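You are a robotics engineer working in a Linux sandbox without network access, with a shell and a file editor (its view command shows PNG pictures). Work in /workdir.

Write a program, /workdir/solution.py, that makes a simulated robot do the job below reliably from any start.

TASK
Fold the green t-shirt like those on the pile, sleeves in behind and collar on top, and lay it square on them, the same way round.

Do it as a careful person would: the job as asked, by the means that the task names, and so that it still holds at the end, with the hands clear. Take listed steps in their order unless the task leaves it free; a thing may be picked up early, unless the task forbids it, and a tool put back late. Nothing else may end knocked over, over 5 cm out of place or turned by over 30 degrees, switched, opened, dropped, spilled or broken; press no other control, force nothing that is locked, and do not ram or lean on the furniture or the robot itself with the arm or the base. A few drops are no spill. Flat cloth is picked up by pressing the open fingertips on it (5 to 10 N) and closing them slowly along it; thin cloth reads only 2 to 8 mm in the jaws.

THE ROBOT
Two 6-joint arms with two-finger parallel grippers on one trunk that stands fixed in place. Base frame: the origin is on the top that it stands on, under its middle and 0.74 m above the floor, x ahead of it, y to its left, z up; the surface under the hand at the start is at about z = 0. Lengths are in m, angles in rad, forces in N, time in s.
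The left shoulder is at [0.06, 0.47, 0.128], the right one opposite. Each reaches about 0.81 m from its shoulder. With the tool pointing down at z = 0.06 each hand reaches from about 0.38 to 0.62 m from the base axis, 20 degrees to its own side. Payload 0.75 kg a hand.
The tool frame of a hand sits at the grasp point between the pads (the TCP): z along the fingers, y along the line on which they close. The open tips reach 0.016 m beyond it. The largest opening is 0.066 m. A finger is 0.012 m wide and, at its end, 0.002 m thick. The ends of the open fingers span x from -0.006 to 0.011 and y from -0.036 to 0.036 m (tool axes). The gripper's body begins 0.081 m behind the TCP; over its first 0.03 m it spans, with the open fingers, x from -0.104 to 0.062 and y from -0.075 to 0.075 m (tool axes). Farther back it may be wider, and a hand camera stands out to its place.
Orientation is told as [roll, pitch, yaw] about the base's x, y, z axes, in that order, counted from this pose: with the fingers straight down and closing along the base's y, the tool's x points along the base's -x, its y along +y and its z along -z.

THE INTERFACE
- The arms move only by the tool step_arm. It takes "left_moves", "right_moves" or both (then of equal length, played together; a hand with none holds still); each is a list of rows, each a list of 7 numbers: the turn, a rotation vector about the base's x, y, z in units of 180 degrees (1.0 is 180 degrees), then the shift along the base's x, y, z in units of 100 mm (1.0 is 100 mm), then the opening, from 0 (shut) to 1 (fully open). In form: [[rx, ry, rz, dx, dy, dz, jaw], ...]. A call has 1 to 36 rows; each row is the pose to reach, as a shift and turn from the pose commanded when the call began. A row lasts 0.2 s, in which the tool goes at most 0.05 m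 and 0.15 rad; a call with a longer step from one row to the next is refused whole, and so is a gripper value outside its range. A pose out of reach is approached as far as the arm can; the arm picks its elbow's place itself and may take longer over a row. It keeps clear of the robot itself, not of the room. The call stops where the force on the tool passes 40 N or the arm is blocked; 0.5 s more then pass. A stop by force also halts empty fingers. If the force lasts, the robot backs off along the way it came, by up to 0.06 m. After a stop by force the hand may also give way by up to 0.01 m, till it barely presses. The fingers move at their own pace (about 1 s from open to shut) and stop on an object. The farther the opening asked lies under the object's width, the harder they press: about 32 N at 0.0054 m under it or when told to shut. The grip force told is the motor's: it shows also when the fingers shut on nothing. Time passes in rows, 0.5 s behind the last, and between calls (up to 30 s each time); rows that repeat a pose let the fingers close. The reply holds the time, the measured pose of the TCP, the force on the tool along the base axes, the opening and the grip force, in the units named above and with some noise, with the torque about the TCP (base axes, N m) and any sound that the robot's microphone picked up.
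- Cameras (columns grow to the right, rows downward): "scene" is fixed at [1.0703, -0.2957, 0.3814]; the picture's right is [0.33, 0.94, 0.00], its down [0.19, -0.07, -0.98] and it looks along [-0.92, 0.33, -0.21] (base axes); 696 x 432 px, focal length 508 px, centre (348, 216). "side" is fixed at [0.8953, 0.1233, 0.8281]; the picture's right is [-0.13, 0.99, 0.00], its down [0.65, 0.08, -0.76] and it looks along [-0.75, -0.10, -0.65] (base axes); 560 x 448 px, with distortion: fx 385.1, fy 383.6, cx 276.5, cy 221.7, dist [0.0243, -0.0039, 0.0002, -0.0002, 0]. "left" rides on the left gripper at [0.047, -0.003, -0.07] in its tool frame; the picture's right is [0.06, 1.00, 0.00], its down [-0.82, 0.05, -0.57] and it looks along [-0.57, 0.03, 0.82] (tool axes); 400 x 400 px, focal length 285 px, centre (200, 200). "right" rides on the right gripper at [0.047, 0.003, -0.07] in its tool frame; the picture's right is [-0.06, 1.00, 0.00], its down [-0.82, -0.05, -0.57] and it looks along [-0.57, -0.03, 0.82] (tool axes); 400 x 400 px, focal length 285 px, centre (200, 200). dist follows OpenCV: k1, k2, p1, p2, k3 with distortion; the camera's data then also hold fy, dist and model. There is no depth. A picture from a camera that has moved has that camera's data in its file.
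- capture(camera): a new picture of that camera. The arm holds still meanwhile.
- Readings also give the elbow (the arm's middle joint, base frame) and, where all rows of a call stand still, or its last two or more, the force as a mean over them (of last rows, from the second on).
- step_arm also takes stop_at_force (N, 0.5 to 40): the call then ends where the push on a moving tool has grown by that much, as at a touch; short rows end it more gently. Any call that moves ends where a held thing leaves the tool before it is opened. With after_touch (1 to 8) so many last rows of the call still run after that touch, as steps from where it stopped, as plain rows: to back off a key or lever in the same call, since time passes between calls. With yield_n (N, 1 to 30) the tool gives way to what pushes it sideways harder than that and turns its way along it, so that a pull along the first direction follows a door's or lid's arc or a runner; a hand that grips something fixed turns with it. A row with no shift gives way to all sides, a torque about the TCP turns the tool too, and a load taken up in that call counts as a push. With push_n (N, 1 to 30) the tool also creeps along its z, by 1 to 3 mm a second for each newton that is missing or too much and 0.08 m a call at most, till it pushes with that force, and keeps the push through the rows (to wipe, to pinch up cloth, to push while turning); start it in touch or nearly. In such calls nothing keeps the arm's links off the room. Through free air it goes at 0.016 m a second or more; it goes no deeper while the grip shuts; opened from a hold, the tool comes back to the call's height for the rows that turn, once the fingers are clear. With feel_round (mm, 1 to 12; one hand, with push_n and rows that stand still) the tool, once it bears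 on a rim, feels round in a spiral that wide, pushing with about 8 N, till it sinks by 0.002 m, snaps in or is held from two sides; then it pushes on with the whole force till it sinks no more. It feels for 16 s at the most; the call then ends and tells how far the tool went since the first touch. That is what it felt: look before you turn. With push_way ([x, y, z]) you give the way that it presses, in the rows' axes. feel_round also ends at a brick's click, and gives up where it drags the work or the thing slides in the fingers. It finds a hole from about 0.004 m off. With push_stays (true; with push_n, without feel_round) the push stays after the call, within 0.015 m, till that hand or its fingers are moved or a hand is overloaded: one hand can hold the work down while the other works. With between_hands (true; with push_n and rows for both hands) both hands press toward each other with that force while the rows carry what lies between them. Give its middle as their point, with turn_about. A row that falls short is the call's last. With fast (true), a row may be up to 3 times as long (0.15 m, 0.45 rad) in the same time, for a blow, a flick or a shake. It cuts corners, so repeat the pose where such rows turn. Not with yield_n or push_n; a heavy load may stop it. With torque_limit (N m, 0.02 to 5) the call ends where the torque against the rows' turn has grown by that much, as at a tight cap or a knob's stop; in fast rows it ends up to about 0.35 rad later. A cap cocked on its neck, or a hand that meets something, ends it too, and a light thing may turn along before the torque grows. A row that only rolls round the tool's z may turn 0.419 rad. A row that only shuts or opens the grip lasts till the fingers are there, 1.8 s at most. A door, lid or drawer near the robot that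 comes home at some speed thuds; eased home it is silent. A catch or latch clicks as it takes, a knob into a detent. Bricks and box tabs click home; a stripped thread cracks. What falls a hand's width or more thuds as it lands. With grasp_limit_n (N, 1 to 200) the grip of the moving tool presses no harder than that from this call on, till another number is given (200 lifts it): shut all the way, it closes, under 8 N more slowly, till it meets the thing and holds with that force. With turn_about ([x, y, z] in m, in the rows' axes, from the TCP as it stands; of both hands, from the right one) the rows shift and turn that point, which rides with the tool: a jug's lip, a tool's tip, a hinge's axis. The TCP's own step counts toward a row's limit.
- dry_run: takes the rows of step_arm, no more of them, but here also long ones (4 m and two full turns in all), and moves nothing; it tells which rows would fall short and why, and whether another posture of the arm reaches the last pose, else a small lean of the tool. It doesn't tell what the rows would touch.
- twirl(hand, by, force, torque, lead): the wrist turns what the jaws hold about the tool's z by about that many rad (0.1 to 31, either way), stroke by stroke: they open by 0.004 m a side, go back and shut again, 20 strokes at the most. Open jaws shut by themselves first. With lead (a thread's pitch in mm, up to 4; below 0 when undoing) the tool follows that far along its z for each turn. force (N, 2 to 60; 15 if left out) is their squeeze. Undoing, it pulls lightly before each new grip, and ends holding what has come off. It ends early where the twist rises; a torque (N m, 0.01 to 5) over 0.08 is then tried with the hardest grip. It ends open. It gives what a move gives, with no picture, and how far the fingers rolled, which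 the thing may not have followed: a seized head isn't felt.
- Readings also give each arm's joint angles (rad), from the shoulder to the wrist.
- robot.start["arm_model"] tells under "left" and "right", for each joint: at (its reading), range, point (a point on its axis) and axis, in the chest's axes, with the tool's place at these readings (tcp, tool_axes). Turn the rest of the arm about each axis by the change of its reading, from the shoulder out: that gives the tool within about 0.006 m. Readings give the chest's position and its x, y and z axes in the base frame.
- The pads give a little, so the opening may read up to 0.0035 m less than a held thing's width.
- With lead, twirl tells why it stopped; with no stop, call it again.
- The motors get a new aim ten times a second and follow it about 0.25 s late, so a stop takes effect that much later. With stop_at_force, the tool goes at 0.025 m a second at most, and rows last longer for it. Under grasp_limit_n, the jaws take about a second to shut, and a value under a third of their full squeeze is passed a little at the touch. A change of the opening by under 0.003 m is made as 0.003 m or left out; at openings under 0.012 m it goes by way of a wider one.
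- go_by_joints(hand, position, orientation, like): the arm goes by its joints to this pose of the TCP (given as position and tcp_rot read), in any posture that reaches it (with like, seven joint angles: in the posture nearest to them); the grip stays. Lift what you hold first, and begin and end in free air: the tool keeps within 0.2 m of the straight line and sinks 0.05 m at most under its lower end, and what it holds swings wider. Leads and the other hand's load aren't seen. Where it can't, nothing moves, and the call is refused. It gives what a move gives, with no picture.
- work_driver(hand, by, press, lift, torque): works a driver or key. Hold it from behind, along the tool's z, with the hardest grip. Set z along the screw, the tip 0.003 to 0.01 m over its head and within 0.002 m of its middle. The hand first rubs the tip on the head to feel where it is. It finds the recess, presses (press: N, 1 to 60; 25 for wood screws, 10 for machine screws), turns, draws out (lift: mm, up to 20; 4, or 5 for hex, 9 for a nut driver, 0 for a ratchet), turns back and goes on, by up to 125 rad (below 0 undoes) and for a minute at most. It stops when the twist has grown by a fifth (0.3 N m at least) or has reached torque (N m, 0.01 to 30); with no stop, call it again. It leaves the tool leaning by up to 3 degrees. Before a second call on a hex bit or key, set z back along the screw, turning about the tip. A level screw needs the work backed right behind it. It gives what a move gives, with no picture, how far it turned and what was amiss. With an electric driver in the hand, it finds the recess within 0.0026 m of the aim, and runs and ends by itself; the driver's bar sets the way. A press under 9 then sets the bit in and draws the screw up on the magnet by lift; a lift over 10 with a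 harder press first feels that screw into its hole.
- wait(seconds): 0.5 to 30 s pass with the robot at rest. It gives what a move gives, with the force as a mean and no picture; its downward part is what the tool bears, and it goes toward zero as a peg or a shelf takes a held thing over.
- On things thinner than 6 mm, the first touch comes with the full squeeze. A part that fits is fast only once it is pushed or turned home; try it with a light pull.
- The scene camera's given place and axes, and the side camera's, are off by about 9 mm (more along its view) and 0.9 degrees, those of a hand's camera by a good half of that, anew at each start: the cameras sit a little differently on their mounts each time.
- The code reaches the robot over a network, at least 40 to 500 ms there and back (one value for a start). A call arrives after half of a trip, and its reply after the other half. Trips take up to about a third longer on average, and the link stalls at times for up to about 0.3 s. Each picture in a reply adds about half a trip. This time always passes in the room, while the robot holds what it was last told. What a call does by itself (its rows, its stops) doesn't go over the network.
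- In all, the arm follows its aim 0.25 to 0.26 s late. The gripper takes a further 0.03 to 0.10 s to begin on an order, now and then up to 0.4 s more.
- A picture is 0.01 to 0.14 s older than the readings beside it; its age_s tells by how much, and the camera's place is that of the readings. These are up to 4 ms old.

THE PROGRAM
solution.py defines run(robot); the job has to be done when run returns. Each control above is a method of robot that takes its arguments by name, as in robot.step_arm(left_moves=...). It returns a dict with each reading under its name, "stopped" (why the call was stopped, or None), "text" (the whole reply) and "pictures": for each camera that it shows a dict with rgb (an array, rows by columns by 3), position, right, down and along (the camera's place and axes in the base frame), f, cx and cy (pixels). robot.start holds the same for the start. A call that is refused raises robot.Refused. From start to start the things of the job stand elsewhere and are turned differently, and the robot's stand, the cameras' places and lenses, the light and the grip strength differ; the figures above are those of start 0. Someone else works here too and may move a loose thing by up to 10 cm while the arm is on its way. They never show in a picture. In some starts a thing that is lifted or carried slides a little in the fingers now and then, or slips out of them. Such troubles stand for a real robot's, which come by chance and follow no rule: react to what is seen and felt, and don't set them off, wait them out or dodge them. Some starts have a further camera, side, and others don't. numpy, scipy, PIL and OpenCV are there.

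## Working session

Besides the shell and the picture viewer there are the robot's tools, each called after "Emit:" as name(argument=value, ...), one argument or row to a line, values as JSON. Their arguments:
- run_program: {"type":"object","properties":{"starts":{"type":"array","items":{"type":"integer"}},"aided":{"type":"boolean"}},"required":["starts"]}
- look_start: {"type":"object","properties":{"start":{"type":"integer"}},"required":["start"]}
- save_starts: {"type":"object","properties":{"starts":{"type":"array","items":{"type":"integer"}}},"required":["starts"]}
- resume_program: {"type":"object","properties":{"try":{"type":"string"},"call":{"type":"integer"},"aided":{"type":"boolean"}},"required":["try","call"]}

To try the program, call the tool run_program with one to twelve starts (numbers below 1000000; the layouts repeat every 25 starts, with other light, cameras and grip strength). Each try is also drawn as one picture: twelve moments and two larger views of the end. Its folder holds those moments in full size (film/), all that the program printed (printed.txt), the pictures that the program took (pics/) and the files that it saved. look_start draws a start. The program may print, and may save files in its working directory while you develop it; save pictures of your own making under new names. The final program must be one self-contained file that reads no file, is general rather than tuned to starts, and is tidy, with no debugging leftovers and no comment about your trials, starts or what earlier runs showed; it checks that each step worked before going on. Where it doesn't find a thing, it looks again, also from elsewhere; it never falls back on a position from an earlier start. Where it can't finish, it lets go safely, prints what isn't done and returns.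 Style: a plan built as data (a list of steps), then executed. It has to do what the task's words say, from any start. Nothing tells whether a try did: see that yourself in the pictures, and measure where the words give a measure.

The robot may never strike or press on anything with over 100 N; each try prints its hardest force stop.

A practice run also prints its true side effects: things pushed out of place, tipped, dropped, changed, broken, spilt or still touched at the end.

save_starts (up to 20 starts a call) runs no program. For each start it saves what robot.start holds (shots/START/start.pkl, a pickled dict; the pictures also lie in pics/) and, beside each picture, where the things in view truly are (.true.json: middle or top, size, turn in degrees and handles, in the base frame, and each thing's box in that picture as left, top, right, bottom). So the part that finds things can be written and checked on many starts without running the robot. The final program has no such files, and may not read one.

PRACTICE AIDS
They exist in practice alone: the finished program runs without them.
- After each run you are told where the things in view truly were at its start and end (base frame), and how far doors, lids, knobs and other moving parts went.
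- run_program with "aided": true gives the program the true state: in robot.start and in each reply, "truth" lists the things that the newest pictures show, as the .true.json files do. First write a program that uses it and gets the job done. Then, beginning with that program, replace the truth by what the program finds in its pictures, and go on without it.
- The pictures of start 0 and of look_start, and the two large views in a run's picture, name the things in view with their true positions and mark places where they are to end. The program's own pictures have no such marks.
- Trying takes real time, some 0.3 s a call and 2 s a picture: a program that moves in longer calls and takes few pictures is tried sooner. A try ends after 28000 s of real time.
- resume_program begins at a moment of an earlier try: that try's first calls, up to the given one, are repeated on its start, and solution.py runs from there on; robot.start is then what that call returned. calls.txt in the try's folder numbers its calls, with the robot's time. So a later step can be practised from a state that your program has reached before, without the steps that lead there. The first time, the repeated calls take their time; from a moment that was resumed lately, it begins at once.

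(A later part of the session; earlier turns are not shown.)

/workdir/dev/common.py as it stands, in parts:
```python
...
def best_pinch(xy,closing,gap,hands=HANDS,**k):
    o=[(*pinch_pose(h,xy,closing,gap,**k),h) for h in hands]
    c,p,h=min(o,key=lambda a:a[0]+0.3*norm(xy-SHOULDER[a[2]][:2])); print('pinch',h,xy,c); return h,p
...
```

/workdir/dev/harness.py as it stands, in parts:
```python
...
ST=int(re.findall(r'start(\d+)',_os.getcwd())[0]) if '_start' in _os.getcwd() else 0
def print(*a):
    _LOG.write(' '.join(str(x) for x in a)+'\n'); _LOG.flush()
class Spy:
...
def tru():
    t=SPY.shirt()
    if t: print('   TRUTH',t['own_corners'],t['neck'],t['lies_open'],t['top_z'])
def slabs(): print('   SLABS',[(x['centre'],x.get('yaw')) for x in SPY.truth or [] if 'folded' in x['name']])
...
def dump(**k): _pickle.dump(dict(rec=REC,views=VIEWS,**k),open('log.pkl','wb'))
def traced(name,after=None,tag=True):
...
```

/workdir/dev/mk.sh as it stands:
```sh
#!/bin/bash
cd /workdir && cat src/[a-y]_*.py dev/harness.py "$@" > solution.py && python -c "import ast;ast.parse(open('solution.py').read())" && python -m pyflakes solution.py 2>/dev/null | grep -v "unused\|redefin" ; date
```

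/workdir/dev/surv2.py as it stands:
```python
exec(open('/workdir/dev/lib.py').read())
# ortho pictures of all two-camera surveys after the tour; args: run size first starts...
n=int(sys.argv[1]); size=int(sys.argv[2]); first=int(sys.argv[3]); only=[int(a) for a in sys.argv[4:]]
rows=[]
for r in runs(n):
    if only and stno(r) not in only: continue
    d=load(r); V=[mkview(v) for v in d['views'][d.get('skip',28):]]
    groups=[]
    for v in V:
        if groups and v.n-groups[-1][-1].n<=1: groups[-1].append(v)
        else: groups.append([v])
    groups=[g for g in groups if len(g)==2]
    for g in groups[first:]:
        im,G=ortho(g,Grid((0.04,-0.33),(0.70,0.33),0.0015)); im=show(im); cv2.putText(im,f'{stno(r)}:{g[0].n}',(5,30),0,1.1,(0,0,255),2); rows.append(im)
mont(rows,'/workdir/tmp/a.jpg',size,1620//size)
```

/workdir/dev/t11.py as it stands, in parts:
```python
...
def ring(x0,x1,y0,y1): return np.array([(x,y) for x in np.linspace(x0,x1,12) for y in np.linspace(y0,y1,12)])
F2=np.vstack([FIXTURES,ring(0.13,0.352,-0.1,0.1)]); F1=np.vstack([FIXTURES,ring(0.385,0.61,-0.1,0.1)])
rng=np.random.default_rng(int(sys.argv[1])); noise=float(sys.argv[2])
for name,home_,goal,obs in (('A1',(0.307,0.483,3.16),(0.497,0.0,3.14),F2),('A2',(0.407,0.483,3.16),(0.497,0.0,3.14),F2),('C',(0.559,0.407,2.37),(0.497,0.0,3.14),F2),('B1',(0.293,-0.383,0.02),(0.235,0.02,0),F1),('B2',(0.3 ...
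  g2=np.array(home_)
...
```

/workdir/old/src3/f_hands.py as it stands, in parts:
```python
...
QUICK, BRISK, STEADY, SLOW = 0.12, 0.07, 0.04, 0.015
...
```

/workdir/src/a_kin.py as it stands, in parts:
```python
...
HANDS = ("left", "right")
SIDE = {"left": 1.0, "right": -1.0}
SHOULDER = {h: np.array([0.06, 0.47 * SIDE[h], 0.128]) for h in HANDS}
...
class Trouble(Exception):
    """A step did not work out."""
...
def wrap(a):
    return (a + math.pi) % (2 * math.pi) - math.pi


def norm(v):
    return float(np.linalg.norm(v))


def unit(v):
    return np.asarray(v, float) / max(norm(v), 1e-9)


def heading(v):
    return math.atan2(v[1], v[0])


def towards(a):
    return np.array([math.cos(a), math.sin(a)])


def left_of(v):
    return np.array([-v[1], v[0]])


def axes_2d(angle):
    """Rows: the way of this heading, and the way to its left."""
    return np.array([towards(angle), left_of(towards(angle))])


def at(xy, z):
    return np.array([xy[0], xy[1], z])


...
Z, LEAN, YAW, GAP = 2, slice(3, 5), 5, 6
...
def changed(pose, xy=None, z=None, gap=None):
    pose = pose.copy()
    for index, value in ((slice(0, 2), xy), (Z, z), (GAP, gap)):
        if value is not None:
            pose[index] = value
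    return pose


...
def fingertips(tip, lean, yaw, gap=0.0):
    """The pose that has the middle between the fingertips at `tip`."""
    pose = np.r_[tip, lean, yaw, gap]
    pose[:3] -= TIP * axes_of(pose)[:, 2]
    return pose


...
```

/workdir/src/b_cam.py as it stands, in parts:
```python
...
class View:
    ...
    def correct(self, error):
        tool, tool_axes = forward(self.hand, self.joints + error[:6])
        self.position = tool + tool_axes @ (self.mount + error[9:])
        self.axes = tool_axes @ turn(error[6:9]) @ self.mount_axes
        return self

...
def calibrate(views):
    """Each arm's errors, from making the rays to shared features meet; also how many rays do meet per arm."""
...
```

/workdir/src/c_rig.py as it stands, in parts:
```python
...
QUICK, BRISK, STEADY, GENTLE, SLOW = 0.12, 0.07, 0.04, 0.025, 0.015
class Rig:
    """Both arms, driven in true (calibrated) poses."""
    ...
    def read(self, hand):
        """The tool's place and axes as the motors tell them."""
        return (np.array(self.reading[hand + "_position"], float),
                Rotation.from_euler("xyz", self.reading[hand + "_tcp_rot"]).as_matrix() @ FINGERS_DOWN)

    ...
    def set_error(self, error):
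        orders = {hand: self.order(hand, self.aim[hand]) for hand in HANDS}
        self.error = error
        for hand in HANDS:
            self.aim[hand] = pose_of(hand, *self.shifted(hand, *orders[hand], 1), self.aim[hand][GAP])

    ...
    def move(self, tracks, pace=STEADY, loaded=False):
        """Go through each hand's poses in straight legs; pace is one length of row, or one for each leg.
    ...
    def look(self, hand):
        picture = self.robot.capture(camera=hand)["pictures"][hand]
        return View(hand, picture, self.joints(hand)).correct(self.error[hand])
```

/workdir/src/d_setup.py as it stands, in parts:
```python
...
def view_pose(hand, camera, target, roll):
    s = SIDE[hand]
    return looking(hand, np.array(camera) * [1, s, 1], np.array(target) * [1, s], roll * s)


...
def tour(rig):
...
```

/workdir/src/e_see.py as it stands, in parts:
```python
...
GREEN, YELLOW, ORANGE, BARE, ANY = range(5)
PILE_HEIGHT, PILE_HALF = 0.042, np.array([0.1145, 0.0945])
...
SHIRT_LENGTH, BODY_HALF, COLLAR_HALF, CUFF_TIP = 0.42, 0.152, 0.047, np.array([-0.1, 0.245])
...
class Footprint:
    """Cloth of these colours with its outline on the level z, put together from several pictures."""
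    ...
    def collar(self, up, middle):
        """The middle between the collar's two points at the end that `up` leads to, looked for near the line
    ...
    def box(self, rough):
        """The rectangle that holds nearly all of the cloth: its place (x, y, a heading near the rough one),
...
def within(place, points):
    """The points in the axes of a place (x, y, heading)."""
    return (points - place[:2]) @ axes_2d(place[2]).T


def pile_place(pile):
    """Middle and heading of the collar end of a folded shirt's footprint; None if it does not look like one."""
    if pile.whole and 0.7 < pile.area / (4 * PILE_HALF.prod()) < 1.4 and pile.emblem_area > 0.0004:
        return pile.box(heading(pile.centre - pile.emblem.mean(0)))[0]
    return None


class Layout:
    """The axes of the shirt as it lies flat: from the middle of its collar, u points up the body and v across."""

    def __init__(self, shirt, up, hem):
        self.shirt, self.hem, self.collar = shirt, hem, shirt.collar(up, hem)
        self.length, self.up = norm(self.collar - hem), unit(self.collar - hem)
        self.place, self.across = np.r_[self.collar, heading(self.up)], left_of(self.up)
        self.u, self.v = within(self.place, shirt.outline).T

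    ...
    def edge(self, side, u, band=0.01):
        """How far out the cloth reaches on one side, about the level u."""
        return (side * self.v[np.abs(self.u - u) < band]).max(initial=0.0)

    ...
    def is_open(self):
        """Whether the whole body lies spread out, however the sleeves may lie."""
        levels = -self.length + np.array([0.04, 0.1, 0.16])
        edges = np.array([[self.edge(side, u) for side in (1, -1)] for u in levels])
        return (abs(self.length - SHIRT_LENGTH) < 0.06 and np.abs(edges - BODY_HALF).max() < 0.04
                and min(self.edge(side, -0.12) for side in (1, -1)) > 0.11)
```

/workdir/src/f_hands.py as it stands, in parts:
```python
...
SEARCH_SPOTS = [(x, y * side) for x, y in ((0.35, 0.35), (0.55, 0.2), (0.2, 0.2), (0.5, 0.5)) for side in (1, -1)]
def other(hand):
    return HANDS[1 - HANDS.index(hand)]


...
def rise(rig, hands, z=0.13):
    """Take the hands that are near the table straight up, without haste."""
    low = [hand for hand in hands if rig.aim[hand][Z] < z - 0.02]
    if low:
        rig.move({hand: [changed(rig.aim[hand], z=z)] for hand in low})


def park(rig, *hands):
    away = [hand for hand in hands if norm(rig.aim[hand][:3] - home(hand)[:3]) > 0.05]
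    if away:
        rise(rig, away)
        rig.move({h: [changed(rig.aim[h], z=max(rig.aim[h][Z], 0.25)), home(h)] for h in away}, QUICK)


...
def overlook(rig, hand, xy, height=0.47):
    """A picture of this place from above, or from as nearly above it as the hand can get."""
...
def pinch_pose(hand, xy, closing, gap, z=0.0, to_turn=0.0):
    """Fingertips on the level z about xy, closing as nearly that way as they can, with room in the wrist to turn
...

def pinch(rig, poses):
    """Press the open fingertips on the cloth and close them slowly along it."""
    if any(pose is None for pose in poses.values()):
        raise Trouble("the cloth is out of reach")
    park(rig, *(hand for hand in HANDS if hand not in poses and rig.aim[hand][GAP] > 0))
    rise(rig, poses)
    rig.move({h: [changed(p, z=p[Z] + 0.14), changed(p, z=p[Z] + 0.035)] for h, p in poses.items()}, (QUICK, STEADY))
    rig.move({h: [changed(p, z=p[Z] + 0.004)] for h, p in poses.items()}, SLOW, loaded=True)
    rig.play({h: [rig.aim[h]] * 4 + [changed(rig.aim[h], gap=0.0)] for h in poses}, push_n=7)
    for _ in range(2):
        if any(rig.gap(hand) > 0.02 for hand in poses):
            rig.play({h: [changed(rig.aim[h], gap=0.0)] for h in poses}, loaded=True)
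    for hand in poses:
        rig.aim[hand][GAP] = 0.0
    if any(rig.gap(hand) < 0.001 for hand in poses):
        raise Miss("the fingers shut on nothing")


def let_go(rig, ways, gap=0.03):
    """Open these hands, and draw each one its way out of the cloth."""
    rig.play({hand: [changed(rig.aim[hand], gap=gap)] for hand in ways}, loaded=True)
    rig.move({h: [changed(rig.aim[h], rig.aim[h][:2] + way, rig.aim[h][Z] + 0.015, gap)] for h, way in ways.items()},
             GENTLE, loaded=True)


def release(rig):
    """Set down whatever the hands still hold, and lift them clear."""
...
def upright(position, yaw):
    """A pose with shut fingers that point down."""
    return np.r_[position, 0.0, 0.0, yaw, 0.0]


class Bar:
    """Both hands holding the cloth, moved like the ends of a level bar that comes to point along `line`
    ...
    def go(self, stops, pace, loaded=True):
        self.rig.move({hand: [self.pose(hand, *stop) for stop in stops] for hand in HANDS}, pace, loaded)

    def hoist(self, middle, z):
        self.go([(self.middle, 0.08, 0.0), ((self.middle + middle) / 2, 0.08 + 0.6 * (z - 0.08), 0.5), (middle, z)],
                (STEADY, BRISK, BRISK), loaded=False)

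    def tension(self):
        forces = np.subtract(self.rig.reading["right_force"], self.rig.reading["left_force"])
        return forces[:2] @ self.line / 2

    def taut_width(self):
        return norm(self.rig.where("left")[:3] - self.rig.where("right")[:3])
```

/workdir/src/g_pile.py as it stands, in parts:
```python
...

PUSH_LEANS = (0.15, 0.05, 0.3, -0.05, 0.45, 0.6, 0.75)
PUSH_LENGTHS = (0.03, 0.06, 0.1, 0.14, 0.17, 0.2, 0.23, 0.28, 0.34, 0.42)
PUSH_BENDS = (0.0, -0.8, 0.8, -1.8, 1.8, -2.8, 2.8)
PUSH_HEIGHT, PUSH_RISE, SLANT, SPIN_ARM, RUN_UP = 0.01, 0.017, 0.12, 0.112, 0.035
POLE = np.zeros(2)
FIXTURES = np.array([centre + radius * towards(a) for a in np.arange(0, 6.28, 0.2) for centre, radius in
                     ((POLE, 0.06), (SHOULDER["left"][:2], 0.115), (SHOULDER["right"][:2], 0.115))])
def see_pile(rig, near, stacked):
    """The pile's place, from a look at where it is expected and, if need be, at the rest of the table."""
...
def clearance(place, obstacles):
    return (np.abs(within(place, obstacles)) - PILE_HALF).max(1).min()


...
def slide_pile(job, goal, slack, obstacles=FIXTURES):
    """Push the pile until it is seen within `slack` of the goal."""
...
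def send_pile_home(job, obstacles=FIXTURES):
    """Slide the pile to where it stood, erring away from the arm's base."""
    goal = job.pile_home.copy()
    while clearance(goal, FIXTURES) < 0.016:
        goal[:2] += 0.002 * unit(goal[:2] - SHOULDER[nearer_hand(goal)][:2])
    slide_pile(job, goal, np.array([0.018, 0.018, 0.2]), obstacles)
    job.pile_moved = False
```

```bash
cd /workdir && python - <<'EOF'
p='src/g_pile.py'; s=open(p).read()
s=s.replace("0.45, 0.6, 0.75)","0.45, 0.6, 0.75, -0.15)").replace("0.12, 0.112, 0.035","0.12, 0.112, 0.03")
open(p,'w').write(s)
EOF
sed -i 's/0\.497,0\.0,3\.14/0.487,0.0,3.14/g; s/ring(0.13,0.352/ring(0.12,0.342/' dev/t11.py; python dev/t11.py 0 0 | head -24; for k in 1 2; do python dev/t11.py $k 1 | awk '/->/{if(n)print name,n,t,f; name=$0;n=0;t=0;f=""} /face/{n++; t+=$NF} /FAIL/{f=$0} END{print name,n,t,f}' & done; wait
```

```text
A1 (0.307, 0.483, 3.16) -> [0.487 0.    3.14 ]
    left [0.311 0.253 3.16 ] face 1.57 [-0.    -0.095] lean 0.15 0.4
    left [0.481 0.256 3.16 ] face 3.14 [ 0.115 -0.   ] lean 0.15 0.1
    left [0.487 0.    3.14 ] face 1.57 [ 0.    -0.095] lean 0.15 0.0
A1 (0.487, 0.0, 3.14) -> [0.307 0.483 3.16 ]
    right [0.482 0.06  3.308] face 4.71 [-0.035  0.095] lean 0.6 1.5
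    right [0.467 0.199 3.196] face 4.71 [0.01  0.095] lean 0.75 0.1
    left [0.451 0.479 3.196] face 4.71 [0.    0.095] lean -0.05 0.0
    left [0.307 0.483 3.16 ] face 0.0 [-0.115  0.011] lean 0.15 0.0
A2 (0.407, 0.483, 3.16) -> [0.487 0.    3.14 ]
    left [0.459 0.147 3.432] face 1.57 [ 0.01  -0.095] lean 0.15 0.0
    left [0.487 0.    3.201] face 1.57 [-0.018 -0.095] lean 0.15 0.0
A2 (0.487, 0.0, 3.14) -> [0.407 0.483 3.16 ]
    right [0.487 0.14  3.14 ] face 4.71 [0.    0.095] lean 0.6 1.2
    right [0.489 0.2   3.092] face 4.71 [0.01  0.095] lean 0.75 0.1
    left [0.503 0.48  3.092] face 4.71 [0.    0.095] lean -0.05 0.0
    left [0.407 0.483 3.16 ] face 0.0 [-0.115 -0.007] lean -0.15 0.0
C (0.559, 0.407, 2.37) -> [0.487 0.    3.14 ]
    left [0.459 0.2   3.014] face 1.57 [ 0.035 -0.095] lean 0.05 0.2
    left [0.489 0.196 3.038] face 3.14 [0.115 0.01 ] lean 0.15 0.0
    left [0.487 0.    3.14 ] face 1.57 [ 0.011 -0.095] lean 0.15 0.0
C (0.487, 0.0, 3.14) -> [0.559 0.407 2.37 ]
    right [0.503 0.199 2.98 ] face 4.71 [0.01  0.095] lean 0.75 0.1
    left [0.57  0.396 2.48 ] face 4.71 [0.022 0.095] lean 0.15 0.0
A1 (0.307, 0.483, 3.16) -> [0.487 0.    3.14 ] 3 0.5 
A1 (0.487, 0.0, 3.14) -> [0.307 0.483 3.16 ] 4 1.5 
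A2 (0.407, 0.483, 3.16) -> [0.487 0.    3.14 ] 2 0 
A2 (0.487, 0.0, 3.14) -> [0.407 0.483 3.16 ] 4 1.2 
C (0.559, 0.407, 2.37) -> [0.487 0.    3.14 ] 3 0.2 
C (0.487, 0.0, 3.14) -> [0.559 0.407 2.37 ] 2 0.1 
B1 (0.293, -0.383, 0.02) -> [0.235 0.02  0.   ] 3 0 
B1 (0.235, 0.02, 0) -> [ 0.304 -0.379  0.02 ] 4 0.2 
B2 (0.343, -0.433, 0.02) -> [ 0.235 -0.     0.   ] 3 0.2 
B2 (0.235, -0.0, 0) -> [ 0.343 -0.433  0.02 ] 2 0.2 
D (0.549, -0.417, 0.8) -> [ 0.235 -0.02   0.   ] 2 0.2 
D (0.235, -0.02, 0) -> [ 0.549 -0.417  0.8  ] 3 0 
A1 (0.307, 0.483, 3.16) -> [0.487 0.    3.14 ] 4 0.6 
A1 (0.487, 0.0, 3.14) -> [0.307 0.483 3.16 ] 4 1.6 
A2 (0.407, 0.483, 3.16) -> [0.487 0.    3.14 ] 4 0.3 
A2 (0.487, 0.0, 3.14) -> [0.407 0.483 3.16 ] 4 1.2 
C (0.559, 0.407, 2.37) -> [0.487 0.    3.14 ] 3 0.2 
C (0.487, 0.0, 3.14) -> [0.559 0.407 2.37 ] 2 0.1 
B1 (0.293, -0.383, 0.02) -> [0.235 0.02  0.   ] 1 0 
B1 (0.235, 0.02, 0) -> [ 0.304 -0.379  0.02 ] 2 0.1 
B2 (0.343, -0.433, 0.02) -> [ 0.235 -0.     0.   ] 2 0.1 
B2 (0.235, -0.0, 0) -> [ 0.343 -0.433  0.02 ] 2 0.3 
D (0.549, -0.417, 0.8) -> [ 0.235 -0.02   0.   ] 2 0.2 
D (0.235, -0.02, 0) -> [ 0.549 -0.417  0.8  ] 2 0 
```

```bash
cd /workdir && python dev/surv2.py 8 270 3 1 4 5 7 11 13 && ls -la tmp/a.jpg
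```

```text
-rw-r--r-- 1 agent agent 272891 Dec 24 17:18 tmp/a.jpg
```

View /workdir/tmp/a.jpg

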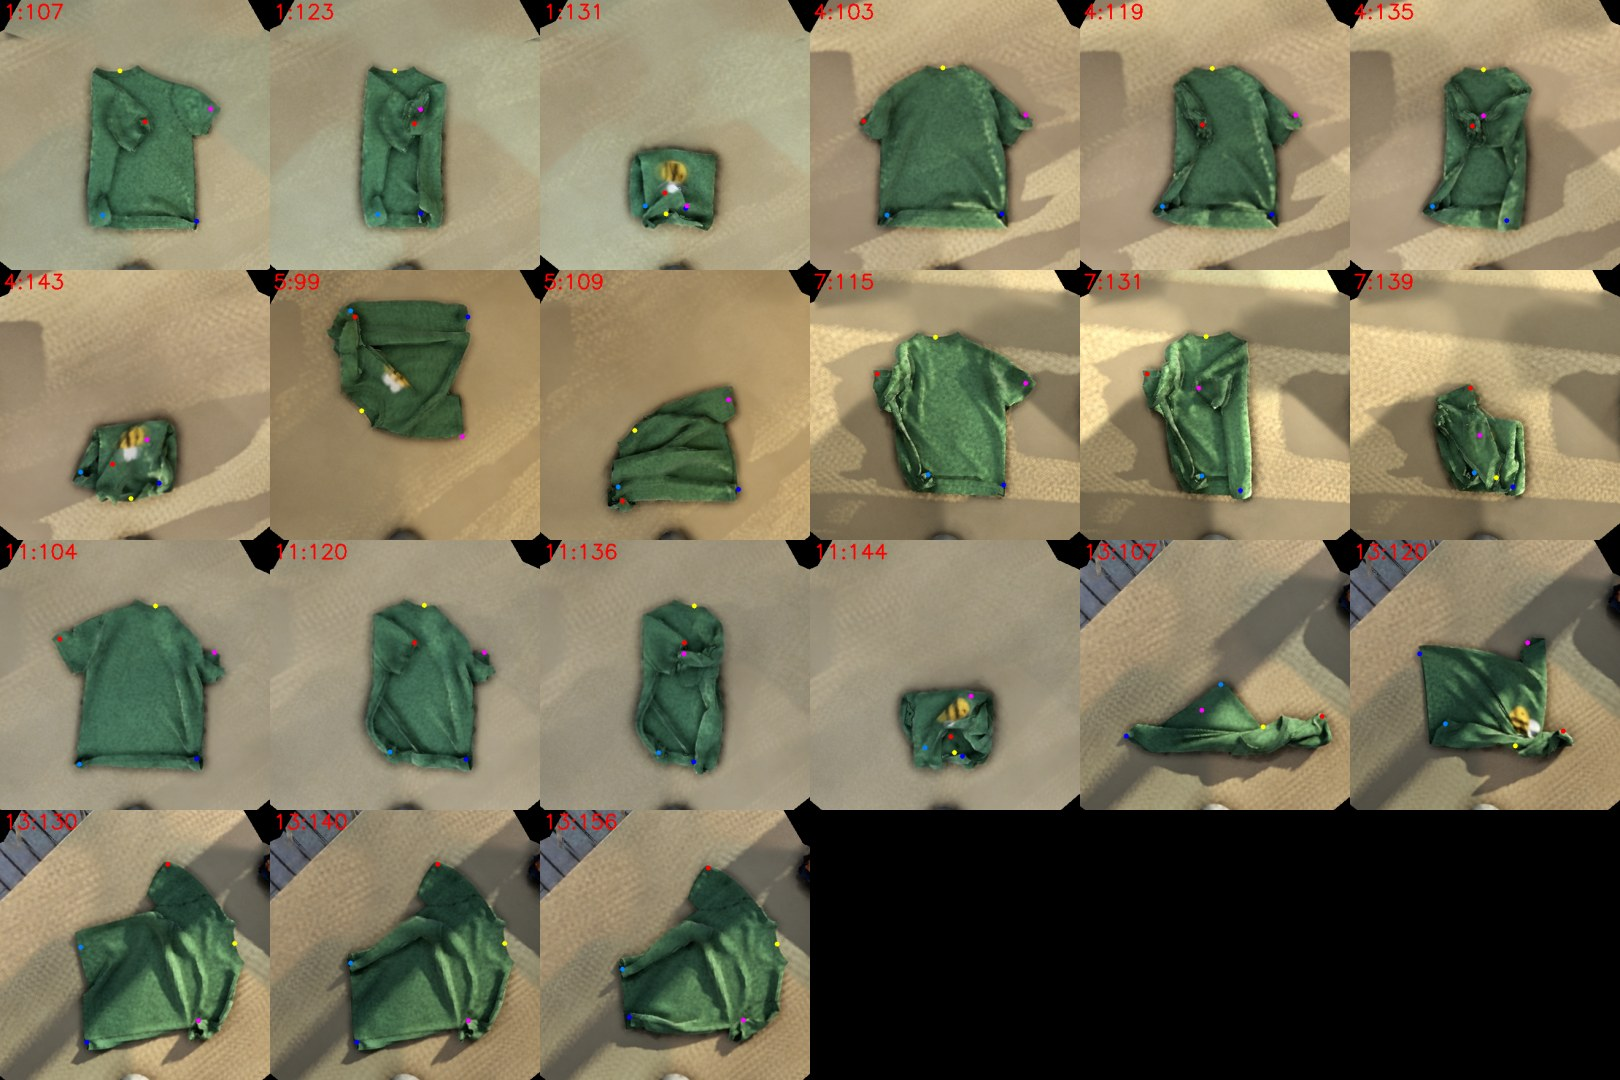

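```bash
cd /workdir && python - <<'EOF'
p='src/e_see.py'; s=open(p).read()
s=s.replace('''    def __init__(self, shirt, up, hem):
        self.shirt, self.hem, self.collar = shirt, hem, shirt.collar(up, hem)
        self.length, self.up = norm(self.collar - hem), unit(self.collar - hem)
        self.place, self.across = np.r_[self.collar, heading(self.up)], left_of(self.up)
''','''    def __init__(self, shirt, collar, hem):
        self.shirt, self.collar, self.hem = shirt, collar, hem
        self.length, self.up = norm(collar - hem), unit(collar - hem)
        self.place, self.across = np.r_[collar, heading(self.up)], left_of(self.up)
''')
s+='''

def layout_from_hem(shirt, corners, up):
    hem = np.mean(corners, axis=0)
    return Layout(shirt, shirt.collar(up, hem), hem)
'''
open(p,'w').write(s)
p='src/f_hands.py'; s=open(p).read()
s=s.replace('''def pinch(rig, poses):''','''def best_pinch(xy, closing, gap, z=0.0):
    """The hand that pinches best there, and its pose."""
    options = {hand: pinch_pose(hand, xy, closing, gap, z) for hand in HANDS}
    hand = min(HANDS, key=lambda h: options[h][0] + 0.3 * norm(xy - SHOULDER[h][:2]))
    return hand, options[hand][1]


def mirror_twist(closing, crease):
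    """How far a wrist must turn for its jaws to become their own mirror image about the crease."""
    return -wrap(2 * (heading(closing) - heading(crease)))


def jaw_line(pose):
    return towards(pose[YAW] + math.pi / 2)


def pinch(rig, poses):''')
open(p,'w').write(s)
EOF
cat > src/h_unfold.py <<'EOF'


# ----------------------------------------------------- laying the shirt flat

ALONG_X, ALONG_Y = np.eye(2)
HEM_HOLD, HEM_MISFIT, ROUNDS = 0.275, 0.11, 16
FRONT, UNKNOWN, BACK = 1, 0, -1
# Tracks of both hands. For shaking: x and height. For laying: distance from where the hem is to end, and height.
SHAKE_OUT = [(0.5, 0.52), (0.38, 0.42)] * 2 + [(0.62, 0.44)] * 2 + [(0.46, 0.3), (0.32, 0.16), (0.22, 0.035)]
TURN_OVER = [(0.05, 0.48)] * 2 + [(0.2, 0.33), (0.34, 0.2), (0.44, 0.3)]
LAY_DOWN = [(0.46, 0.48)] * 3 + [(0.29, 0.32), (0.14, 0.16), (0.04, 0.035), (0.0, 0.025)]

# A way to lay the shirt down: from the right hand to the left, the hem's middle, up the body, room to lay it in.
Lay = namedtuple("Lay", "line hem up room")


def hoist_and_drag(rig, hand):
    """Shake the shirt from one hand and draw it over the table, so that its lowest point trails; returns the way."""
    start, end = np.array([0.19, -0.04 * SIDE[hand]]), np.array([0.52, 0.2 * SIDE[hand]])
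    top, dip, middle, low = (upright(at(xy, z), rig.aim[hand][YAW]) for xy, z in (
        (start, 0.58), (start, 0.36), (0.6 * start + 0.4 * end, 0.5), (end, 0.18)))
    rig.move({hand: [changed(rig.aim[hand], z=0.15), top, dip, top, dip, top, top, middle, low]},
             [STEADY, BRISK] + [QUICK] * 4 + [STEADY] * 3)
    return unit(end - start)


def spread(job):
    """Stretch the shirt between both hands, shake it out and lay it down toward the robot."""
    bar, middle = Bar(job.rig, ALONG_Y), np.array([0.38, job.lay.hem[1]])
    bar.width = min(bar.width, 0.42)
    bar.hoist(middle, 0.5)
    while bar.width < 0.54 and bar.tension() < 4.5:
        bar.width += 0.025
        bar.go([(middle, 0.5)], STEADY)
    bar.width = bar.taut_width() - 0.005
    bar.go([(np.array([x, middle[1]]), z) for x, z in SHAKE_OUT], [QUICK] * 4 + [BRISK] * 2 + [0.045] * 3)


def spread_by_ends(job, shirt, hoists):
    """Hang the shirt from its lowest point so many times, which finds two ends of it; then spread it by them."""
    rig = job.rig
    reach = np.linalg.norm(shirt.outline - shirt.centre, axis=1)
    point, inward = shirt.tip(reach - 3 * np.maximum(0, 0.17 - shirt.outline[:, 0]))
    for count in range(1, hoists + 3):
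        hand, pose = best_pinch(point + 0.018 * inward, inward, 0.048)
        pinch(rig, {hand: pose})
        way, free = hoist_and_drag(rig, hand), other(hand)
        rig.move({free: [view_pose(free, (0.33, 0.1, 0.45), (0.34, -0.04), 0.0)] * 2}, QUICK)
        trail = Footprint([rig.look(free)])
        if not trail.found:
            raise Trouble("lost sight of the shirt")
        point, inward = trail.tip(-trail.outline @ way)
        pose = pinch_pose(free, point + 0.018 * inward, inward, 0.045)[1]
        if count >= hoists and pose is not None and norm(point - rig.aim[hand][:2]) > 0.22:
            pinch(rig, {free: pose})
            return spread(job)
        release(rig)
    raise Trouble("found no two ends of the shirt")


def spread_again(job, shirt):
    """Spread the shirt by what hung lowest the last time and the point farthest from that."""
    lowest = shirt.tip(shirt.outline[:, 0])
    tips = [lowest, shirt.tip(np.linalg.norm(shirt.outline - lowest[0], axis=1))]
    options = [(math.inf, None)]
    for pair in (tips, tips[::-1]):
        span = pair[0][0] - pair[1][0]
        spin = wrap(heading(ALONG_Y) - heading(span))
        costs, poses = zip(*(pinch_pose(hand, point + 0.018 * inward, inward, 0.045, to_turn=spin)
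                             for hand, (point, inward) in zip(HANDS, pair)))
        if span[1] > -0.05 and norm(span) > 0.22:
            options.append((sum(costs) + abs(spin), poses))
    poses = min(options, key=lambda option: option[0])[1]
    if poses is None:
        raise Trouble("the ends of the shirt are out of reach")
    pinch(job.rig, dict(zip(HANDS, poses)))
    spread(job)


def hem_hold(job, corners, up, face):
    """The best way to take the hem's corners: the poses, the lay, and whether that turns the shirt over.
    Where the lane would get the shirt face up it is laid sideways, so that the hands can change corners."""
    options = [(math.inf, None, None, None)]
    for pair, lay in itertools.product((corners, corners[::-1]), (job.lay, job.sideways)):
        span = pair[0] - pair[1]
        spin = wrap(heading(lay.line) - heading(span))
        flips = bool(towards(heading(up) + spin) @ lay.up < 0)
        ways = [unit(up - SIDE[hand] * unit(span)) for hand in HANDS]
        costs, poses = zip(*(pinch_pose(hand, corner + 0.016 * way, way, 0.04, 0.0, spin + flips * mirror_twist(way, span))
                             for hand, corner, way in zip(HANDS, pair, ways)))
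        detour = 4 if lay is job.sideways else 8 * (face == (BACK if flips else FRONT))
        if span[1] > -0.08 and abs(spin) < 2.3:
            options.append((sum(costs) + 0.5 * abs(spin) + detour, dict(zip(HANDS, poses)), lay, flips))
    return min(options, key=lambda option: option[0])[1:]


def lay_by_hem(rig, poses, lay, flips):
    """Let the shirt hang from the corners of its hem, and lay it down collar first."""
    pinch(rig, poses)
    hem_line = poses["left"][:2] - poses["right"][:2]
    bar = Bar(rig, lay.line, [flips * mirror_twist(jaw_line(poses[hand]), hem_line) for hand in HANDS])
    bar.width = HEM_HOLD
    track = LAY_DOWN if flips or lay.room < LAY_DOWN[0][0] else TURN_OVER + LAY_DOWN
    stops = [(lay.hem + min(distance, lay.room) * lay.up, z) for distance, z in track]
    bar.hoist(lay.hem + np.clip((bar.middle + 0.12 * lay.up * (-1) ** flips - lay.hem) @ lay.up, 0.1, 0.33) * lay.up
              if lay.room > 0.33 else stops[0][0], 0.48)
    bar.go(stops, [BRISK] + [STEADY] * (len(stops) - 1))
    let_go(rig, {hand: 0.03 * SIDE[hand] * lay.line - 0.015 * lay.up for hand in HANDS}, 0.04)


def lies_ready(layout, lay):
    off = np.abs(within(np.r_[lay.hem, heading(lay.up)], layout.hem))
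    return layout.up @ lay.up > 0.97 and np.all(off < 0.045) and layout.length > SHIRT_LENGTH - 0.035


def lay_flat(job):
    """Work the shirt open until it lies flat and face down in the lane between the arms."""
    rig, last, face, bad_lays = job.rig, None, UNKNOWN, 0
    for _ in range(ROUNDS):
        job.check_time()
        shirt = see_shirt(rig)
        corners, up, misfit = shirt.hem()
        layout = layout_from_hem(shirt, corners, up)
        is_flat = misfit < HEM_MISFIT and layout.is_open()
        if last is not job.sideways:
            face = FRONT if shirt.emblem_area > (0.0004 if is_flat else 0.0015) else BACK if is_flat else UNKNOWN
        if last is job.lay:
            if face == BACK and lies_ready(layout, last):
                job.layout = layout
                return
            bad_lays += 0 if face == FRONT and is_flat else 1 if layout.length > 0.33 else 3
        poses, lay, flips = hem_hold(job, corners, up, face)
        try:
            if poses and misfit < HEM_MISFIT * (1.5 if isinstance(last, Lay) else 1.0) and bad_lays < 3:
                lay_by_hem(rig, poses, lay, flips)
                last, face = lay, -face if flips else face
            elif last == "spread":
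                spread_again(job, shirt)
            else:
                hoists, last, bad_lays = 1 if shirt.area > 0.06 else 2, "spread", 0
                spread_by_ends(job, shirt, hoists)
        except Trouble:
            last = None
        release(rig)
    raise Trouble("could not get the shirt to lie flat")
EOF
cat > src/i_fold.py <<'EOF'


# ------------------------------------------------------- folding and stacking

SIDES = (1, -1)
SIDE_CREASE, CUFF_HOLD, PILE_GAP = 0.089, np.array([-0.105, 0.222]), 0.032
# Ways over a crease, as shares of the way and of the height; for the half fold also the fingers' lean and roll.
SIDE_ARC = ((0.12, 0.45), (0.35, 0.92), (0.55, 1.0), (0.8, 0.65), (1.0, 0.0))
HALF_ARC = ((0.05, 0.25, 0.55, 0.5), (0.15, 0.55, 0.8, 1.2), (0.3, 0.85, 0.8, 1.9), (0.5, 1.0, 0.8, 2.3),
            (0.75, 0.72, 0.7, 2.6), (0.93, 0.3, 0.55, 2.8), (1.0, 0.02, 0.5, 2.8))
# Drawing the folded shirt onto the pile: share of the way, height and lean of the fingers.
ONTO_PILE = ((0.0, 0.06, 0.5), (0.1, 0.1, 0.7), (0.45, 0.13, 0.8), (0.8, 0.11, 0.8), (1.0, 0.06, 0.7))
ALONG_PILE = ((0.0, 0.07, 0.5), (1.0, 0.06, 0.6))
VARIANT = [0, 0]


def look_again(job):
    """The shirt as it lies now, in the axes that it had when flat."""
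    job.layout = Layout(see_shirt(job.rig), job.layout.collar, job.layout.hem)
    return job.layout


def sleeve_tip(layout, side):
    return layout.shirt.tip(side * layout.v + 0.35 * layout.u - (layout.u < -0.2))


def sleeve_is_out(layout, side):
    return layout.edge(side, CUFF_TIP[0], 0.05) > 0.225 and layout.top(0.1 * side) > -0.03


def pull_sleeves(rig, layout):
    """Take the outermost point on either side and draw it some way toward where the cuff belongs."""
    poses, shifts = {}, {}
    for side in SIDES:
        hand, (tip, inward) = layout.hand(side), sleeve_tip(layout, side)
        poses[hand] = pinch_pose(hand, tip + 0.015 * inward, inward, 0.04)[1]
        shift = layout.point(*CUFF_HOLD * (1, side)) - tip - 0.015 * inward
        shifts[hand] = unit(shift) * min(norm(shift), 0.04)
    pinch(rig, poses)
    bar, starts = Bar(rig, unit(layout.across * layout.across[1])), dict(rig.aim)
    for share in np.linspace(0, 1, 4):
        rig.move({h: [changed(starts[h], starts[h][:2] + share * shifts[h], 0.05)] for h in HANDS}, GENTLE, loaded=True)
        if bar.tension() > 5:
            break
    rig.move({hand: [changed(rig.aim[hand], z=0.025)] for hand in HANDS}, GENTLE, loaded=True)
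    let_go(rig, {hand: 0.025 * SIDE[hand] * bar.line for hand in HANDS}, 0.04)


def draw_sleeves_out(job):
    for _ in range(3):
        if all(sleeve_is_out(job.layout, side) for side in SIDES):
            break
        pull_sleeves(job.rig, job.layout)
        shirt = see_shirt(job.rig)
        job.layout = layout_from_hem(shirt, *shirt.hem()[:2])
    job.demand(job.layout.is_open() and job.layout.up @ job.lay.up > 0.95, "the shirt no longer lies flat", 0)
    job.demand(all(job.layout.edge(side, CUFF_TIP[0], 0.07) > 0.2 for side in SIDES), "a sleeve is tucked away", 3)


def fold_over(job, side, spot, closing, drift=0.0):
    """Pinch the cloth at this spot and lay it down as its mirror image about the crease on this side."""
    rig, layout, hand = job.rig, job.layout, job.layout.hand(side)
    beyond = side * within(layout.place, spot)[1] - SIDE_CREASE
    pinch(rig, {hand: pinch_pose(hand, spot, closing, 0.04, to_turn=mirror_twist(closing, layout.up))[1]})
    start = rig.aim[hand]
    goal = upright(at(spot - 2 * beyond * side * layout.across + drift * layout.up, 0.028),
                   start[YAW] + mirror_twist(jaw_line(start), layout.up))
    track = [start + share * (goal - start) for share, _ in SIDE_ARC]
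    rig.move({hand: [changed(pose, z=pose[Z] + height * (0.7 * beyond + 0.01))
                     for pose, (_, height) in zip(track, SIDE_ARC)]}, 0.03, loaded=True)
    let_go(rig, {hand: -0.025 * side * layout.across})
    look_again(job)


def fold_sleeve(job, side):
    layout = job.layout
    tip, inward = sleeve_tip(layout, side)
    if VARIANT[0]:
        along = unit(0.88 * layout.up + 0.47 * side * layout.across)
        tip, _ = layout.shirt.tip(-np.linalg.norm(layout.shirt.outline - (tip - 0.035 * along), axis=1))
        fold_over(job, side, tip + 0.013 * side * left_of(along) * -1, along)
    else:
        fold_over(job, side, tip + 0.015 * inward, inward)


def fold_hem_corner(job, side):
    layout = job.layout
    corner, _ = layout.shirt.tip(side * layout.v - layout.u)
    if VARIANT[0]:
        fold_over(job, side, corner + 0.022 * layout.up - 0.012 * side * layout.across, layout.up, -0.005)
    else:
        diagonal = unit(layout.up - side * layout.across)
        fold_over(job, side, corner + 0.017 * diagonal, diagonal, -0.008)


def fold_side(job, side):
    """Fold one side of the body in over the back, with its sleeve."""
    for part in (fold_sleeve, fold_hem_corner)[::-1 if VARIANT[1] else 1]:
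        part(job, side)
    for _ in range(3):
        layout = job.layout
        widest = np.argmax(side * layout.v)
        if side * layout.v[widest] < PILE_HALF[1] + 0.016:
            return
        u = np.clip(layout.u[widest], 0.025 - layout.length, -0.04)
        fold_over(job, side, layout.point(u, side * (layout.edge(side, u) - 0.01)), layout.up)
    job.demand((side * job.layout.v).max() < PILE_HALF[1] + 0.025, "a side of the shirt will not stay folded in", 2)


def side_grip(hand, tip, up, lean, roll=0.0, gap=0.0):
    """Fingertips that lean toward the other hand and close across the shirt; the roll turns the held edge over."""
    across = left_of(up) * np.sign(up[0])
    rolled = roll if up[0] > 0 else math.pi - roll
    return fingertips(tip, -SIDE[hand] * lean * across, heading(across) - math.pi / 2 - SIDE[hand] * rolled, gap)


def let_go_sideways(rig, up):
    let_go(rig, {hand: 0.035 * SIDE[hand] * np.sign(up[0]) * left_of(up) for hand in HANDS}, 0.025)
    rise(rig, HANDS, 0.17)


def fold_in_half(job):
    """Carry the shoulders over onto the hem, so that the collar comes to lie on top."""
    rig, layout, up = job.rig, job.layout, job.layout.up
    crease = layout.u.max() - max(0.218, np.ptp(layout.u) / 2 + 0.006)
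    spots, spans = {}, {}
    for side in SIDES:
        hand, (corner, _) = layout.hand(side), layout.shirt.tip(layout.u + 1.5 * side * layout.v)
        spots[hand] = corner - 0.012 * up - 0.008 * side * layout.across
        spans[hand] = within(layout.place, spots[hand])[0] - crease
    pinch(rig, {hand: side_grip(hand, at(spots[hand], 0.004), up, 0.25, gap=0.04) for hand in HANDS})
    rig.move({h: [side_grip(h, at(spots[h] - 2 * share * spans[h] * up, 0.02 + 0.85 * height * spans[h]), up, lean, roll)
                  for share, height, lean, roll in HALF_ARC] for h in HANDS}, [STEADY] * 4 + [0.03] * 3, loaded=True)
    let_go_sideways(rig, up)
    job.parcel = see_shirt(rig, 0.015)
    _, half, excess = job.parcel.box(heading(-up))
    job.demand(np.all(np.abs(half - PILE_HALF) < 0.0125) and excess < 0.015, "the folded shirt is not neat", 2)
    job.demand(job.parcel.emblem_area > 0.001, "the shirt's front is not on top", 0)


def fetch_pile(job):
    """Slide the pile up to the folded edge of the shirt."""
    place, half, _ = job.parcel.box(heading(-job.lay.up))
    if not job.pile_moved:
        job.pile = job.pile_home = pile_place(see_pile(job.rig, job.pile, False))
    goal = np.r_[place[:2] - (half[0] + PILE_GAP + PILE_HALF[0]) * towards(place[2]), place[2]]
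    slide_pile(job, goal, np.array([0.018, 0.022, 0.11]), np.vstack([FIXTURES, job.parcel.outline[::6]]))


def draw_parcel(job, level, track, short):
    """Take the folded shirt by both corners of its folded edge and draw it to where the pile is."""
    rig, (place, half, _) = job.rig, job.parcel.box(job.pile[2])
    u, v = within(place, job.parcel.outline).T
    near_fold, spots, goals = np.abs(u + half[0] - 0.025) < 0.008, {}, {}
    for hand in HANDS:
        side = SIDE[hand] * np.sign(math.cos(place[2]))
        hold = np.array([0.018 - half[0], side * ((side * v[near_fold]).max() - 0.012)])
        spots[hand] = place[:2] + hold @ axes_2d(place[2])
        goals[hand] = job.pile[:2] + (hold + (short, 0.0)) @ axes_2d(job.pile[2])

    def grip(hand, share, z, lean, gap=0.0):
        up = -towards(place[2] + share * wrap(job.pile[2] - place[2]))
        return side_grip(hand, at(spots[hand] + share * (goals[hand] - spots[hand]), z), up, lean,
                         0.0 if up[0] > 0 else math.pi, gap)

    pinch(rig, {hand: grip(hand, 0.0, level + 0.005, 0.25, 0.045) for hand in HANDS})
    rig.move({hand: [grip(hand, *stop) for stop in track] for hand in HANDS}, 0.02, loaded=True)
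    let_go_sideways(rig, -towards(job.pile[2]))


def see_stack(job):
    """Look at the shirt on the pile; returns how far its edges lie from the pile's at the most."""
    views = [overlook(job.rig, hand, job.pile[:2]) for hand in HANDS]
    job.parcel = Footprint(views, PILE_HEIGHT + 0.014)
    if not job.parcel.found:
        raise Trouble("cannot see the shirt on the pile")
    place, half, _ = job.parcel.box(job.pile[2])
    corners = place[:2] + (np.array(list(itertools.product(SIDES, SIDES))) * half) @ axes_2d(place[2])
    return np.abs(np.abs(within(job.pile, corners)) - PILE_HALF).max()


def stack(job):
    job.parcel = see_shirt(job.rig, 0.015)
    draw_parcel(job, 0.0, ONTO_PILE, 0.004)
    job.stacked = True
    for _ in range(2):
        off = see_stack(job)
        if off < 0.016:
            return
        draw_parcel(job, PILE_HEIGHT, ALONG_PILE, 0.0)
    job.demand(see_stack(job) < 0.025, "the shirt does not lie square on the pile", 2)
EOF
cat > src/j_plan.py <<'EOF'


# ------------------------------------------------------------------- the job

TIME_LIMIT, MAX_SETBACKS = 2400.0, 8


class OutOfTime(Exception):
    """The job has taken too long."""


class Job:
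    """What the steps know and hand on to each other."""

    def __init__(self, robot):
        self.rig, self.setbacks, self.views = Rig(robot), 0, []
        self.pile = self.pile_home = self.lay = self.sideways = self.layout = self.parcel = None
        self.pile_moved = self.stacked = False

    def check_time(self):
        if self.rig.reading["t"] > TIME_LIMIT:
            raise OutOfTime

    def demand(self, holds, complaint, patience):
        """Insist on something; a matter of neatness only up to so many setbacks (0: always)."""
        if not holds and not 0 < patience <= self.setbacks:
            raise Trouble(complaint)


def calibrate_arms(job):
    job.views += tour(job.rig)
    error, matches = calibrate(job.views)
    job.demand(matches > 60, "too little to be seen for calibrating the arms", 1)
    job.rig.set_error(error)
    for view in job.views:
        view.correct(error[view.hand])


def find_pile(job):
    """Find the pile, and choose from it where and which way round the shirt is to be laid out."""
    pile = Footprint(job.views, PILE_HEIGHT - 0.004, (ORANGE,))
    if pile_place(pile) is None:
        pile = see_pile(job.rig, pile.centre if pile.found else np.array(SEARCH_SPOTS[0]), False)
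    job.pile = job.pile_home = pile_place(pile)
    side = np.sign(job.pile[1])
    room = np.abs(pile.outline[pile.outline[:, 0] < 0.45, 1]).min(initial=1.0)
    lane = side * np.clip(room - 0.31, -0.04, 0.02)
    hem, up = (0.145, ALONG_X) if math.cos(job.pile[2]) < 0 else (0.59, -ALONG_X)
    job.lay = Lay(ALONG_Y, np.array([hem, lane]), up, LAY_DOWN[0][0])
    job.sideways = Lay(-side * ALONG_X, np.array([0.32, 0.05 * side]), -side * ALONG_Y, 0.2)


def clear_lane(job):
    """Before another try at folding: the shirt comes off the pile, and the pile goes back to its place."""
    if not job.pile_moved:
        return
    rig, shirt = job.rig, see_shirt(job.rig, 0.03)
    if job.stacked or clearance(job.pile, shirt.outline) < 0.01:
        away = np.array([0.33, -0.25 * np.sign(job.pile_home[1])])
        point, inward = shirt.tip(-np.linalg.norm(shirt.outline - away, axis=1))
        spot = point + 0.02 * inward
        hand, pose = best_pinch(spot, inward, 0.045, PILE_HEIGHT * (clearance(job.pile, spot[None]) < 0))
        pinch(rig, {hand: pose})
        rig.move({hand: [upright(at(xy, z), pose[YAW]) for xy, z in ((spot, 0.5), (away, 0.55), (away, 0.15))]})
        release(rig)
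        shirt, job.stacked = see_shirt(rig), False
    job.pile = pile_place(see_pile(rig, job.pile, False))
    send_pile_home(job, np.vstack([FIXTURES, shirt.outline[::6]]))


def return_pile(job):
    job.pile = pile_place(see_pile(job.rig, job.pile, True))
    send_pile_home(job)


def clear_hands(job):
    park(job.rig, *HANDS)


Step = namedtuple("Step", "task action back_to")
PLAN = [
    Step("calibrate the arms", calibrate_arms, calibrate_arms),
    Step("find the pile", find_pile, find_pile),
    Step("clear the space between the arms", clear_lane, clear_lane),
    Step("lay the shirt flat, face down", lay_flat, clear_lane),
    Step("draw the sleeves out", draw_sleeves_out, clear_lane),
    Step("fold one side and its sleeve in", lambda job: fold_side(job, 1), clear_lane),
    Step("fold the other side and its sleeve in", lambda job: fold_side(job, -1), clear_lane),
    Step("fold the shirt in half, collar on top", fold_in_half, clear_lane),
    Step("slide the pile up to the shirt", fetch_pile, fetch_pile),
    Step("lay the shirt on the pile", stack, clear_lane),
    Step("slide the pile back to its place", return_pile, return_pile),
    Step("take the hands clear", clear_hands, clear_hands),
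]


def execute(job):
    """Work through the plan; returns the steps that are left undone."""
    index = 0
    while index < len(PLAN) and job.setbacks <= MAX_SETBACKS:
        step = PLAN[index]
        try:
            job.check_time()
            step.action(job)
            index += 1
        except OutOfTime:
            break
        except (Trouble, job.rig.robot.Refused) as trouble:
            print(f"setback in '{step.task}': {trouble}")
            job.setbacks += 1
            release(job.rig)
            if isinstance(trouble, Miss) and job.layout is not None:
                look_again(job)
            else:
                index = [earlier.action for earlier in PLAN].index(step.back_to)
    return PLAN[index:]


def run(robot):
    job = Job(robot)
    for step in execute(job):
        print("not done:", step.task)
EOF
cat > dev/e8.py <<'EOF'
_run=run
def _lay(l): return f"L {l.length:.3f} up {heading(l.up):.2f} hem {l.hem} reach {[round(l.edge(s,-0.1,0.07),3) for s in (1,-1)]} top {[round(l.top(0.1*s),3) for s in (1,-1)]} vmax {l.v.max():.3f} {l.v.min():.3f} open {l.is_open()}"
_see=see_shirt
def see_shirt(rig,z=0.006):
    f=_see(rig,z); c,up,m=f.hem(); print(f'SHIRT #{SPY.n} t={rig.reading["t"]} area {f.area:.3f} bee {f.emblem_area:.4f} misfit {m:.3f}',_lay(layout_from_hem(f,c,up))); tru(); return f
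for n_ in 'spread_by_ends spread_again pull_sleeves fold_sleeve fold_hem_corner fold_side fold_in_half fetch_pile draw_parcel return_pile clear_lane'.split(): traced(n_)
traced('lay_by_hem',lambda r,rig,poses,lay,flips: print('HEMLAY',lay,flips))
traced('fold_over',lambda r,job,*a: print('FOLDED',_lay(job.layout)),tag=False)
traced('shove',lambda r,rig,hand,poses,way: print('PUSH',hand,'lean %.2f'%(poses[0][LEAN]@way),poses[0][:2],poses[-1][:2]))
def _sp(r,rig,near,st): p=pile_place(r); print('SEEN',p,'miss',p[:2]-near[:2]); slabs()
traced('see_pile',_sp)
def _ss(r,job): print('STACK off',r,'box',job.parcel.box(job.pile[2]),'pile',job.pile); tru(); slabs()
traced('see_stack',_ss)
for k_,s_ in enumerate(PLAN):
    if getattr(s_.action,'__name__','') in globals(): PLAN[k_]=s_._replace(action=globals()[s_.action.__name__],back_to=globals()[s_.back_to.__name__])
    else: PLAN[k_]=s_._replace(back_to=globals()[s_.back_to.__name__])
_demand=Job.demand
def demand(self,holds,complaint,patience):
    if not holds: print('DEMAND failed:',complaint,self.parcel and self.parcel.box(heading(-self.lay.up)))
    if GATES(complaint): _demand(self,holds,complaint,patience)
Job.demand=demand
_init=Job.__init__
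def init(self,robot):
    global JOB
    _init(self,robot); JOB=self
Job.__init__=init
import traceback as _tb
def run(robot):
    configure()
    try: _run(Spy(robot))
    except Exception: print('CRASH',_tb.format_exc())
    finally:
        print('END',JOB.rig.reading['t'],_time.time()-_W0); tru(); slabs(); dump(error=JOB.rig.error,skip=28)
EOF
cat > dev/c1.py <<'EOF'
def GATES(c): return c.startswith('the shirt no longer')
def configure():
    global TIME_LIMIT,MAX_SETBACKS
    TIME_LIMIT,MAX_SETBACKS=520,3
    VARIANT[:]=[ST//25%2,ST//50%2]; print('VARIANT',VARIANT)
EOF
dev/mk.sh dev/e8.py dev/c1.py; grep -n "count\|matches" runs/017_start0/log.txt | head -3; grep -h "^[0-9]* {'left'" runs/008*/log.txt | cut -c1-30
```

```text
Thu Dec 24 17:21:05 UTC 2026
592 {'left': array([-0.013, -0
344 {'left': array([ 0.004,  0
335 {'left': array([-0.018,  0
781 {'left': array([ 0.004,  0
976 {'left': array([ 0.011,  0
518 {'left': array([-0.006,  0
860 {'left': array([ 0.031, -0
477 {'left': array([-0.016, -0
471 {'left': array([ 0.025,  0
371 {'left': array([-0.004, -0
529 {'left': array([-0.01 , -0
474 {'left': array([ 0.007,  0
```

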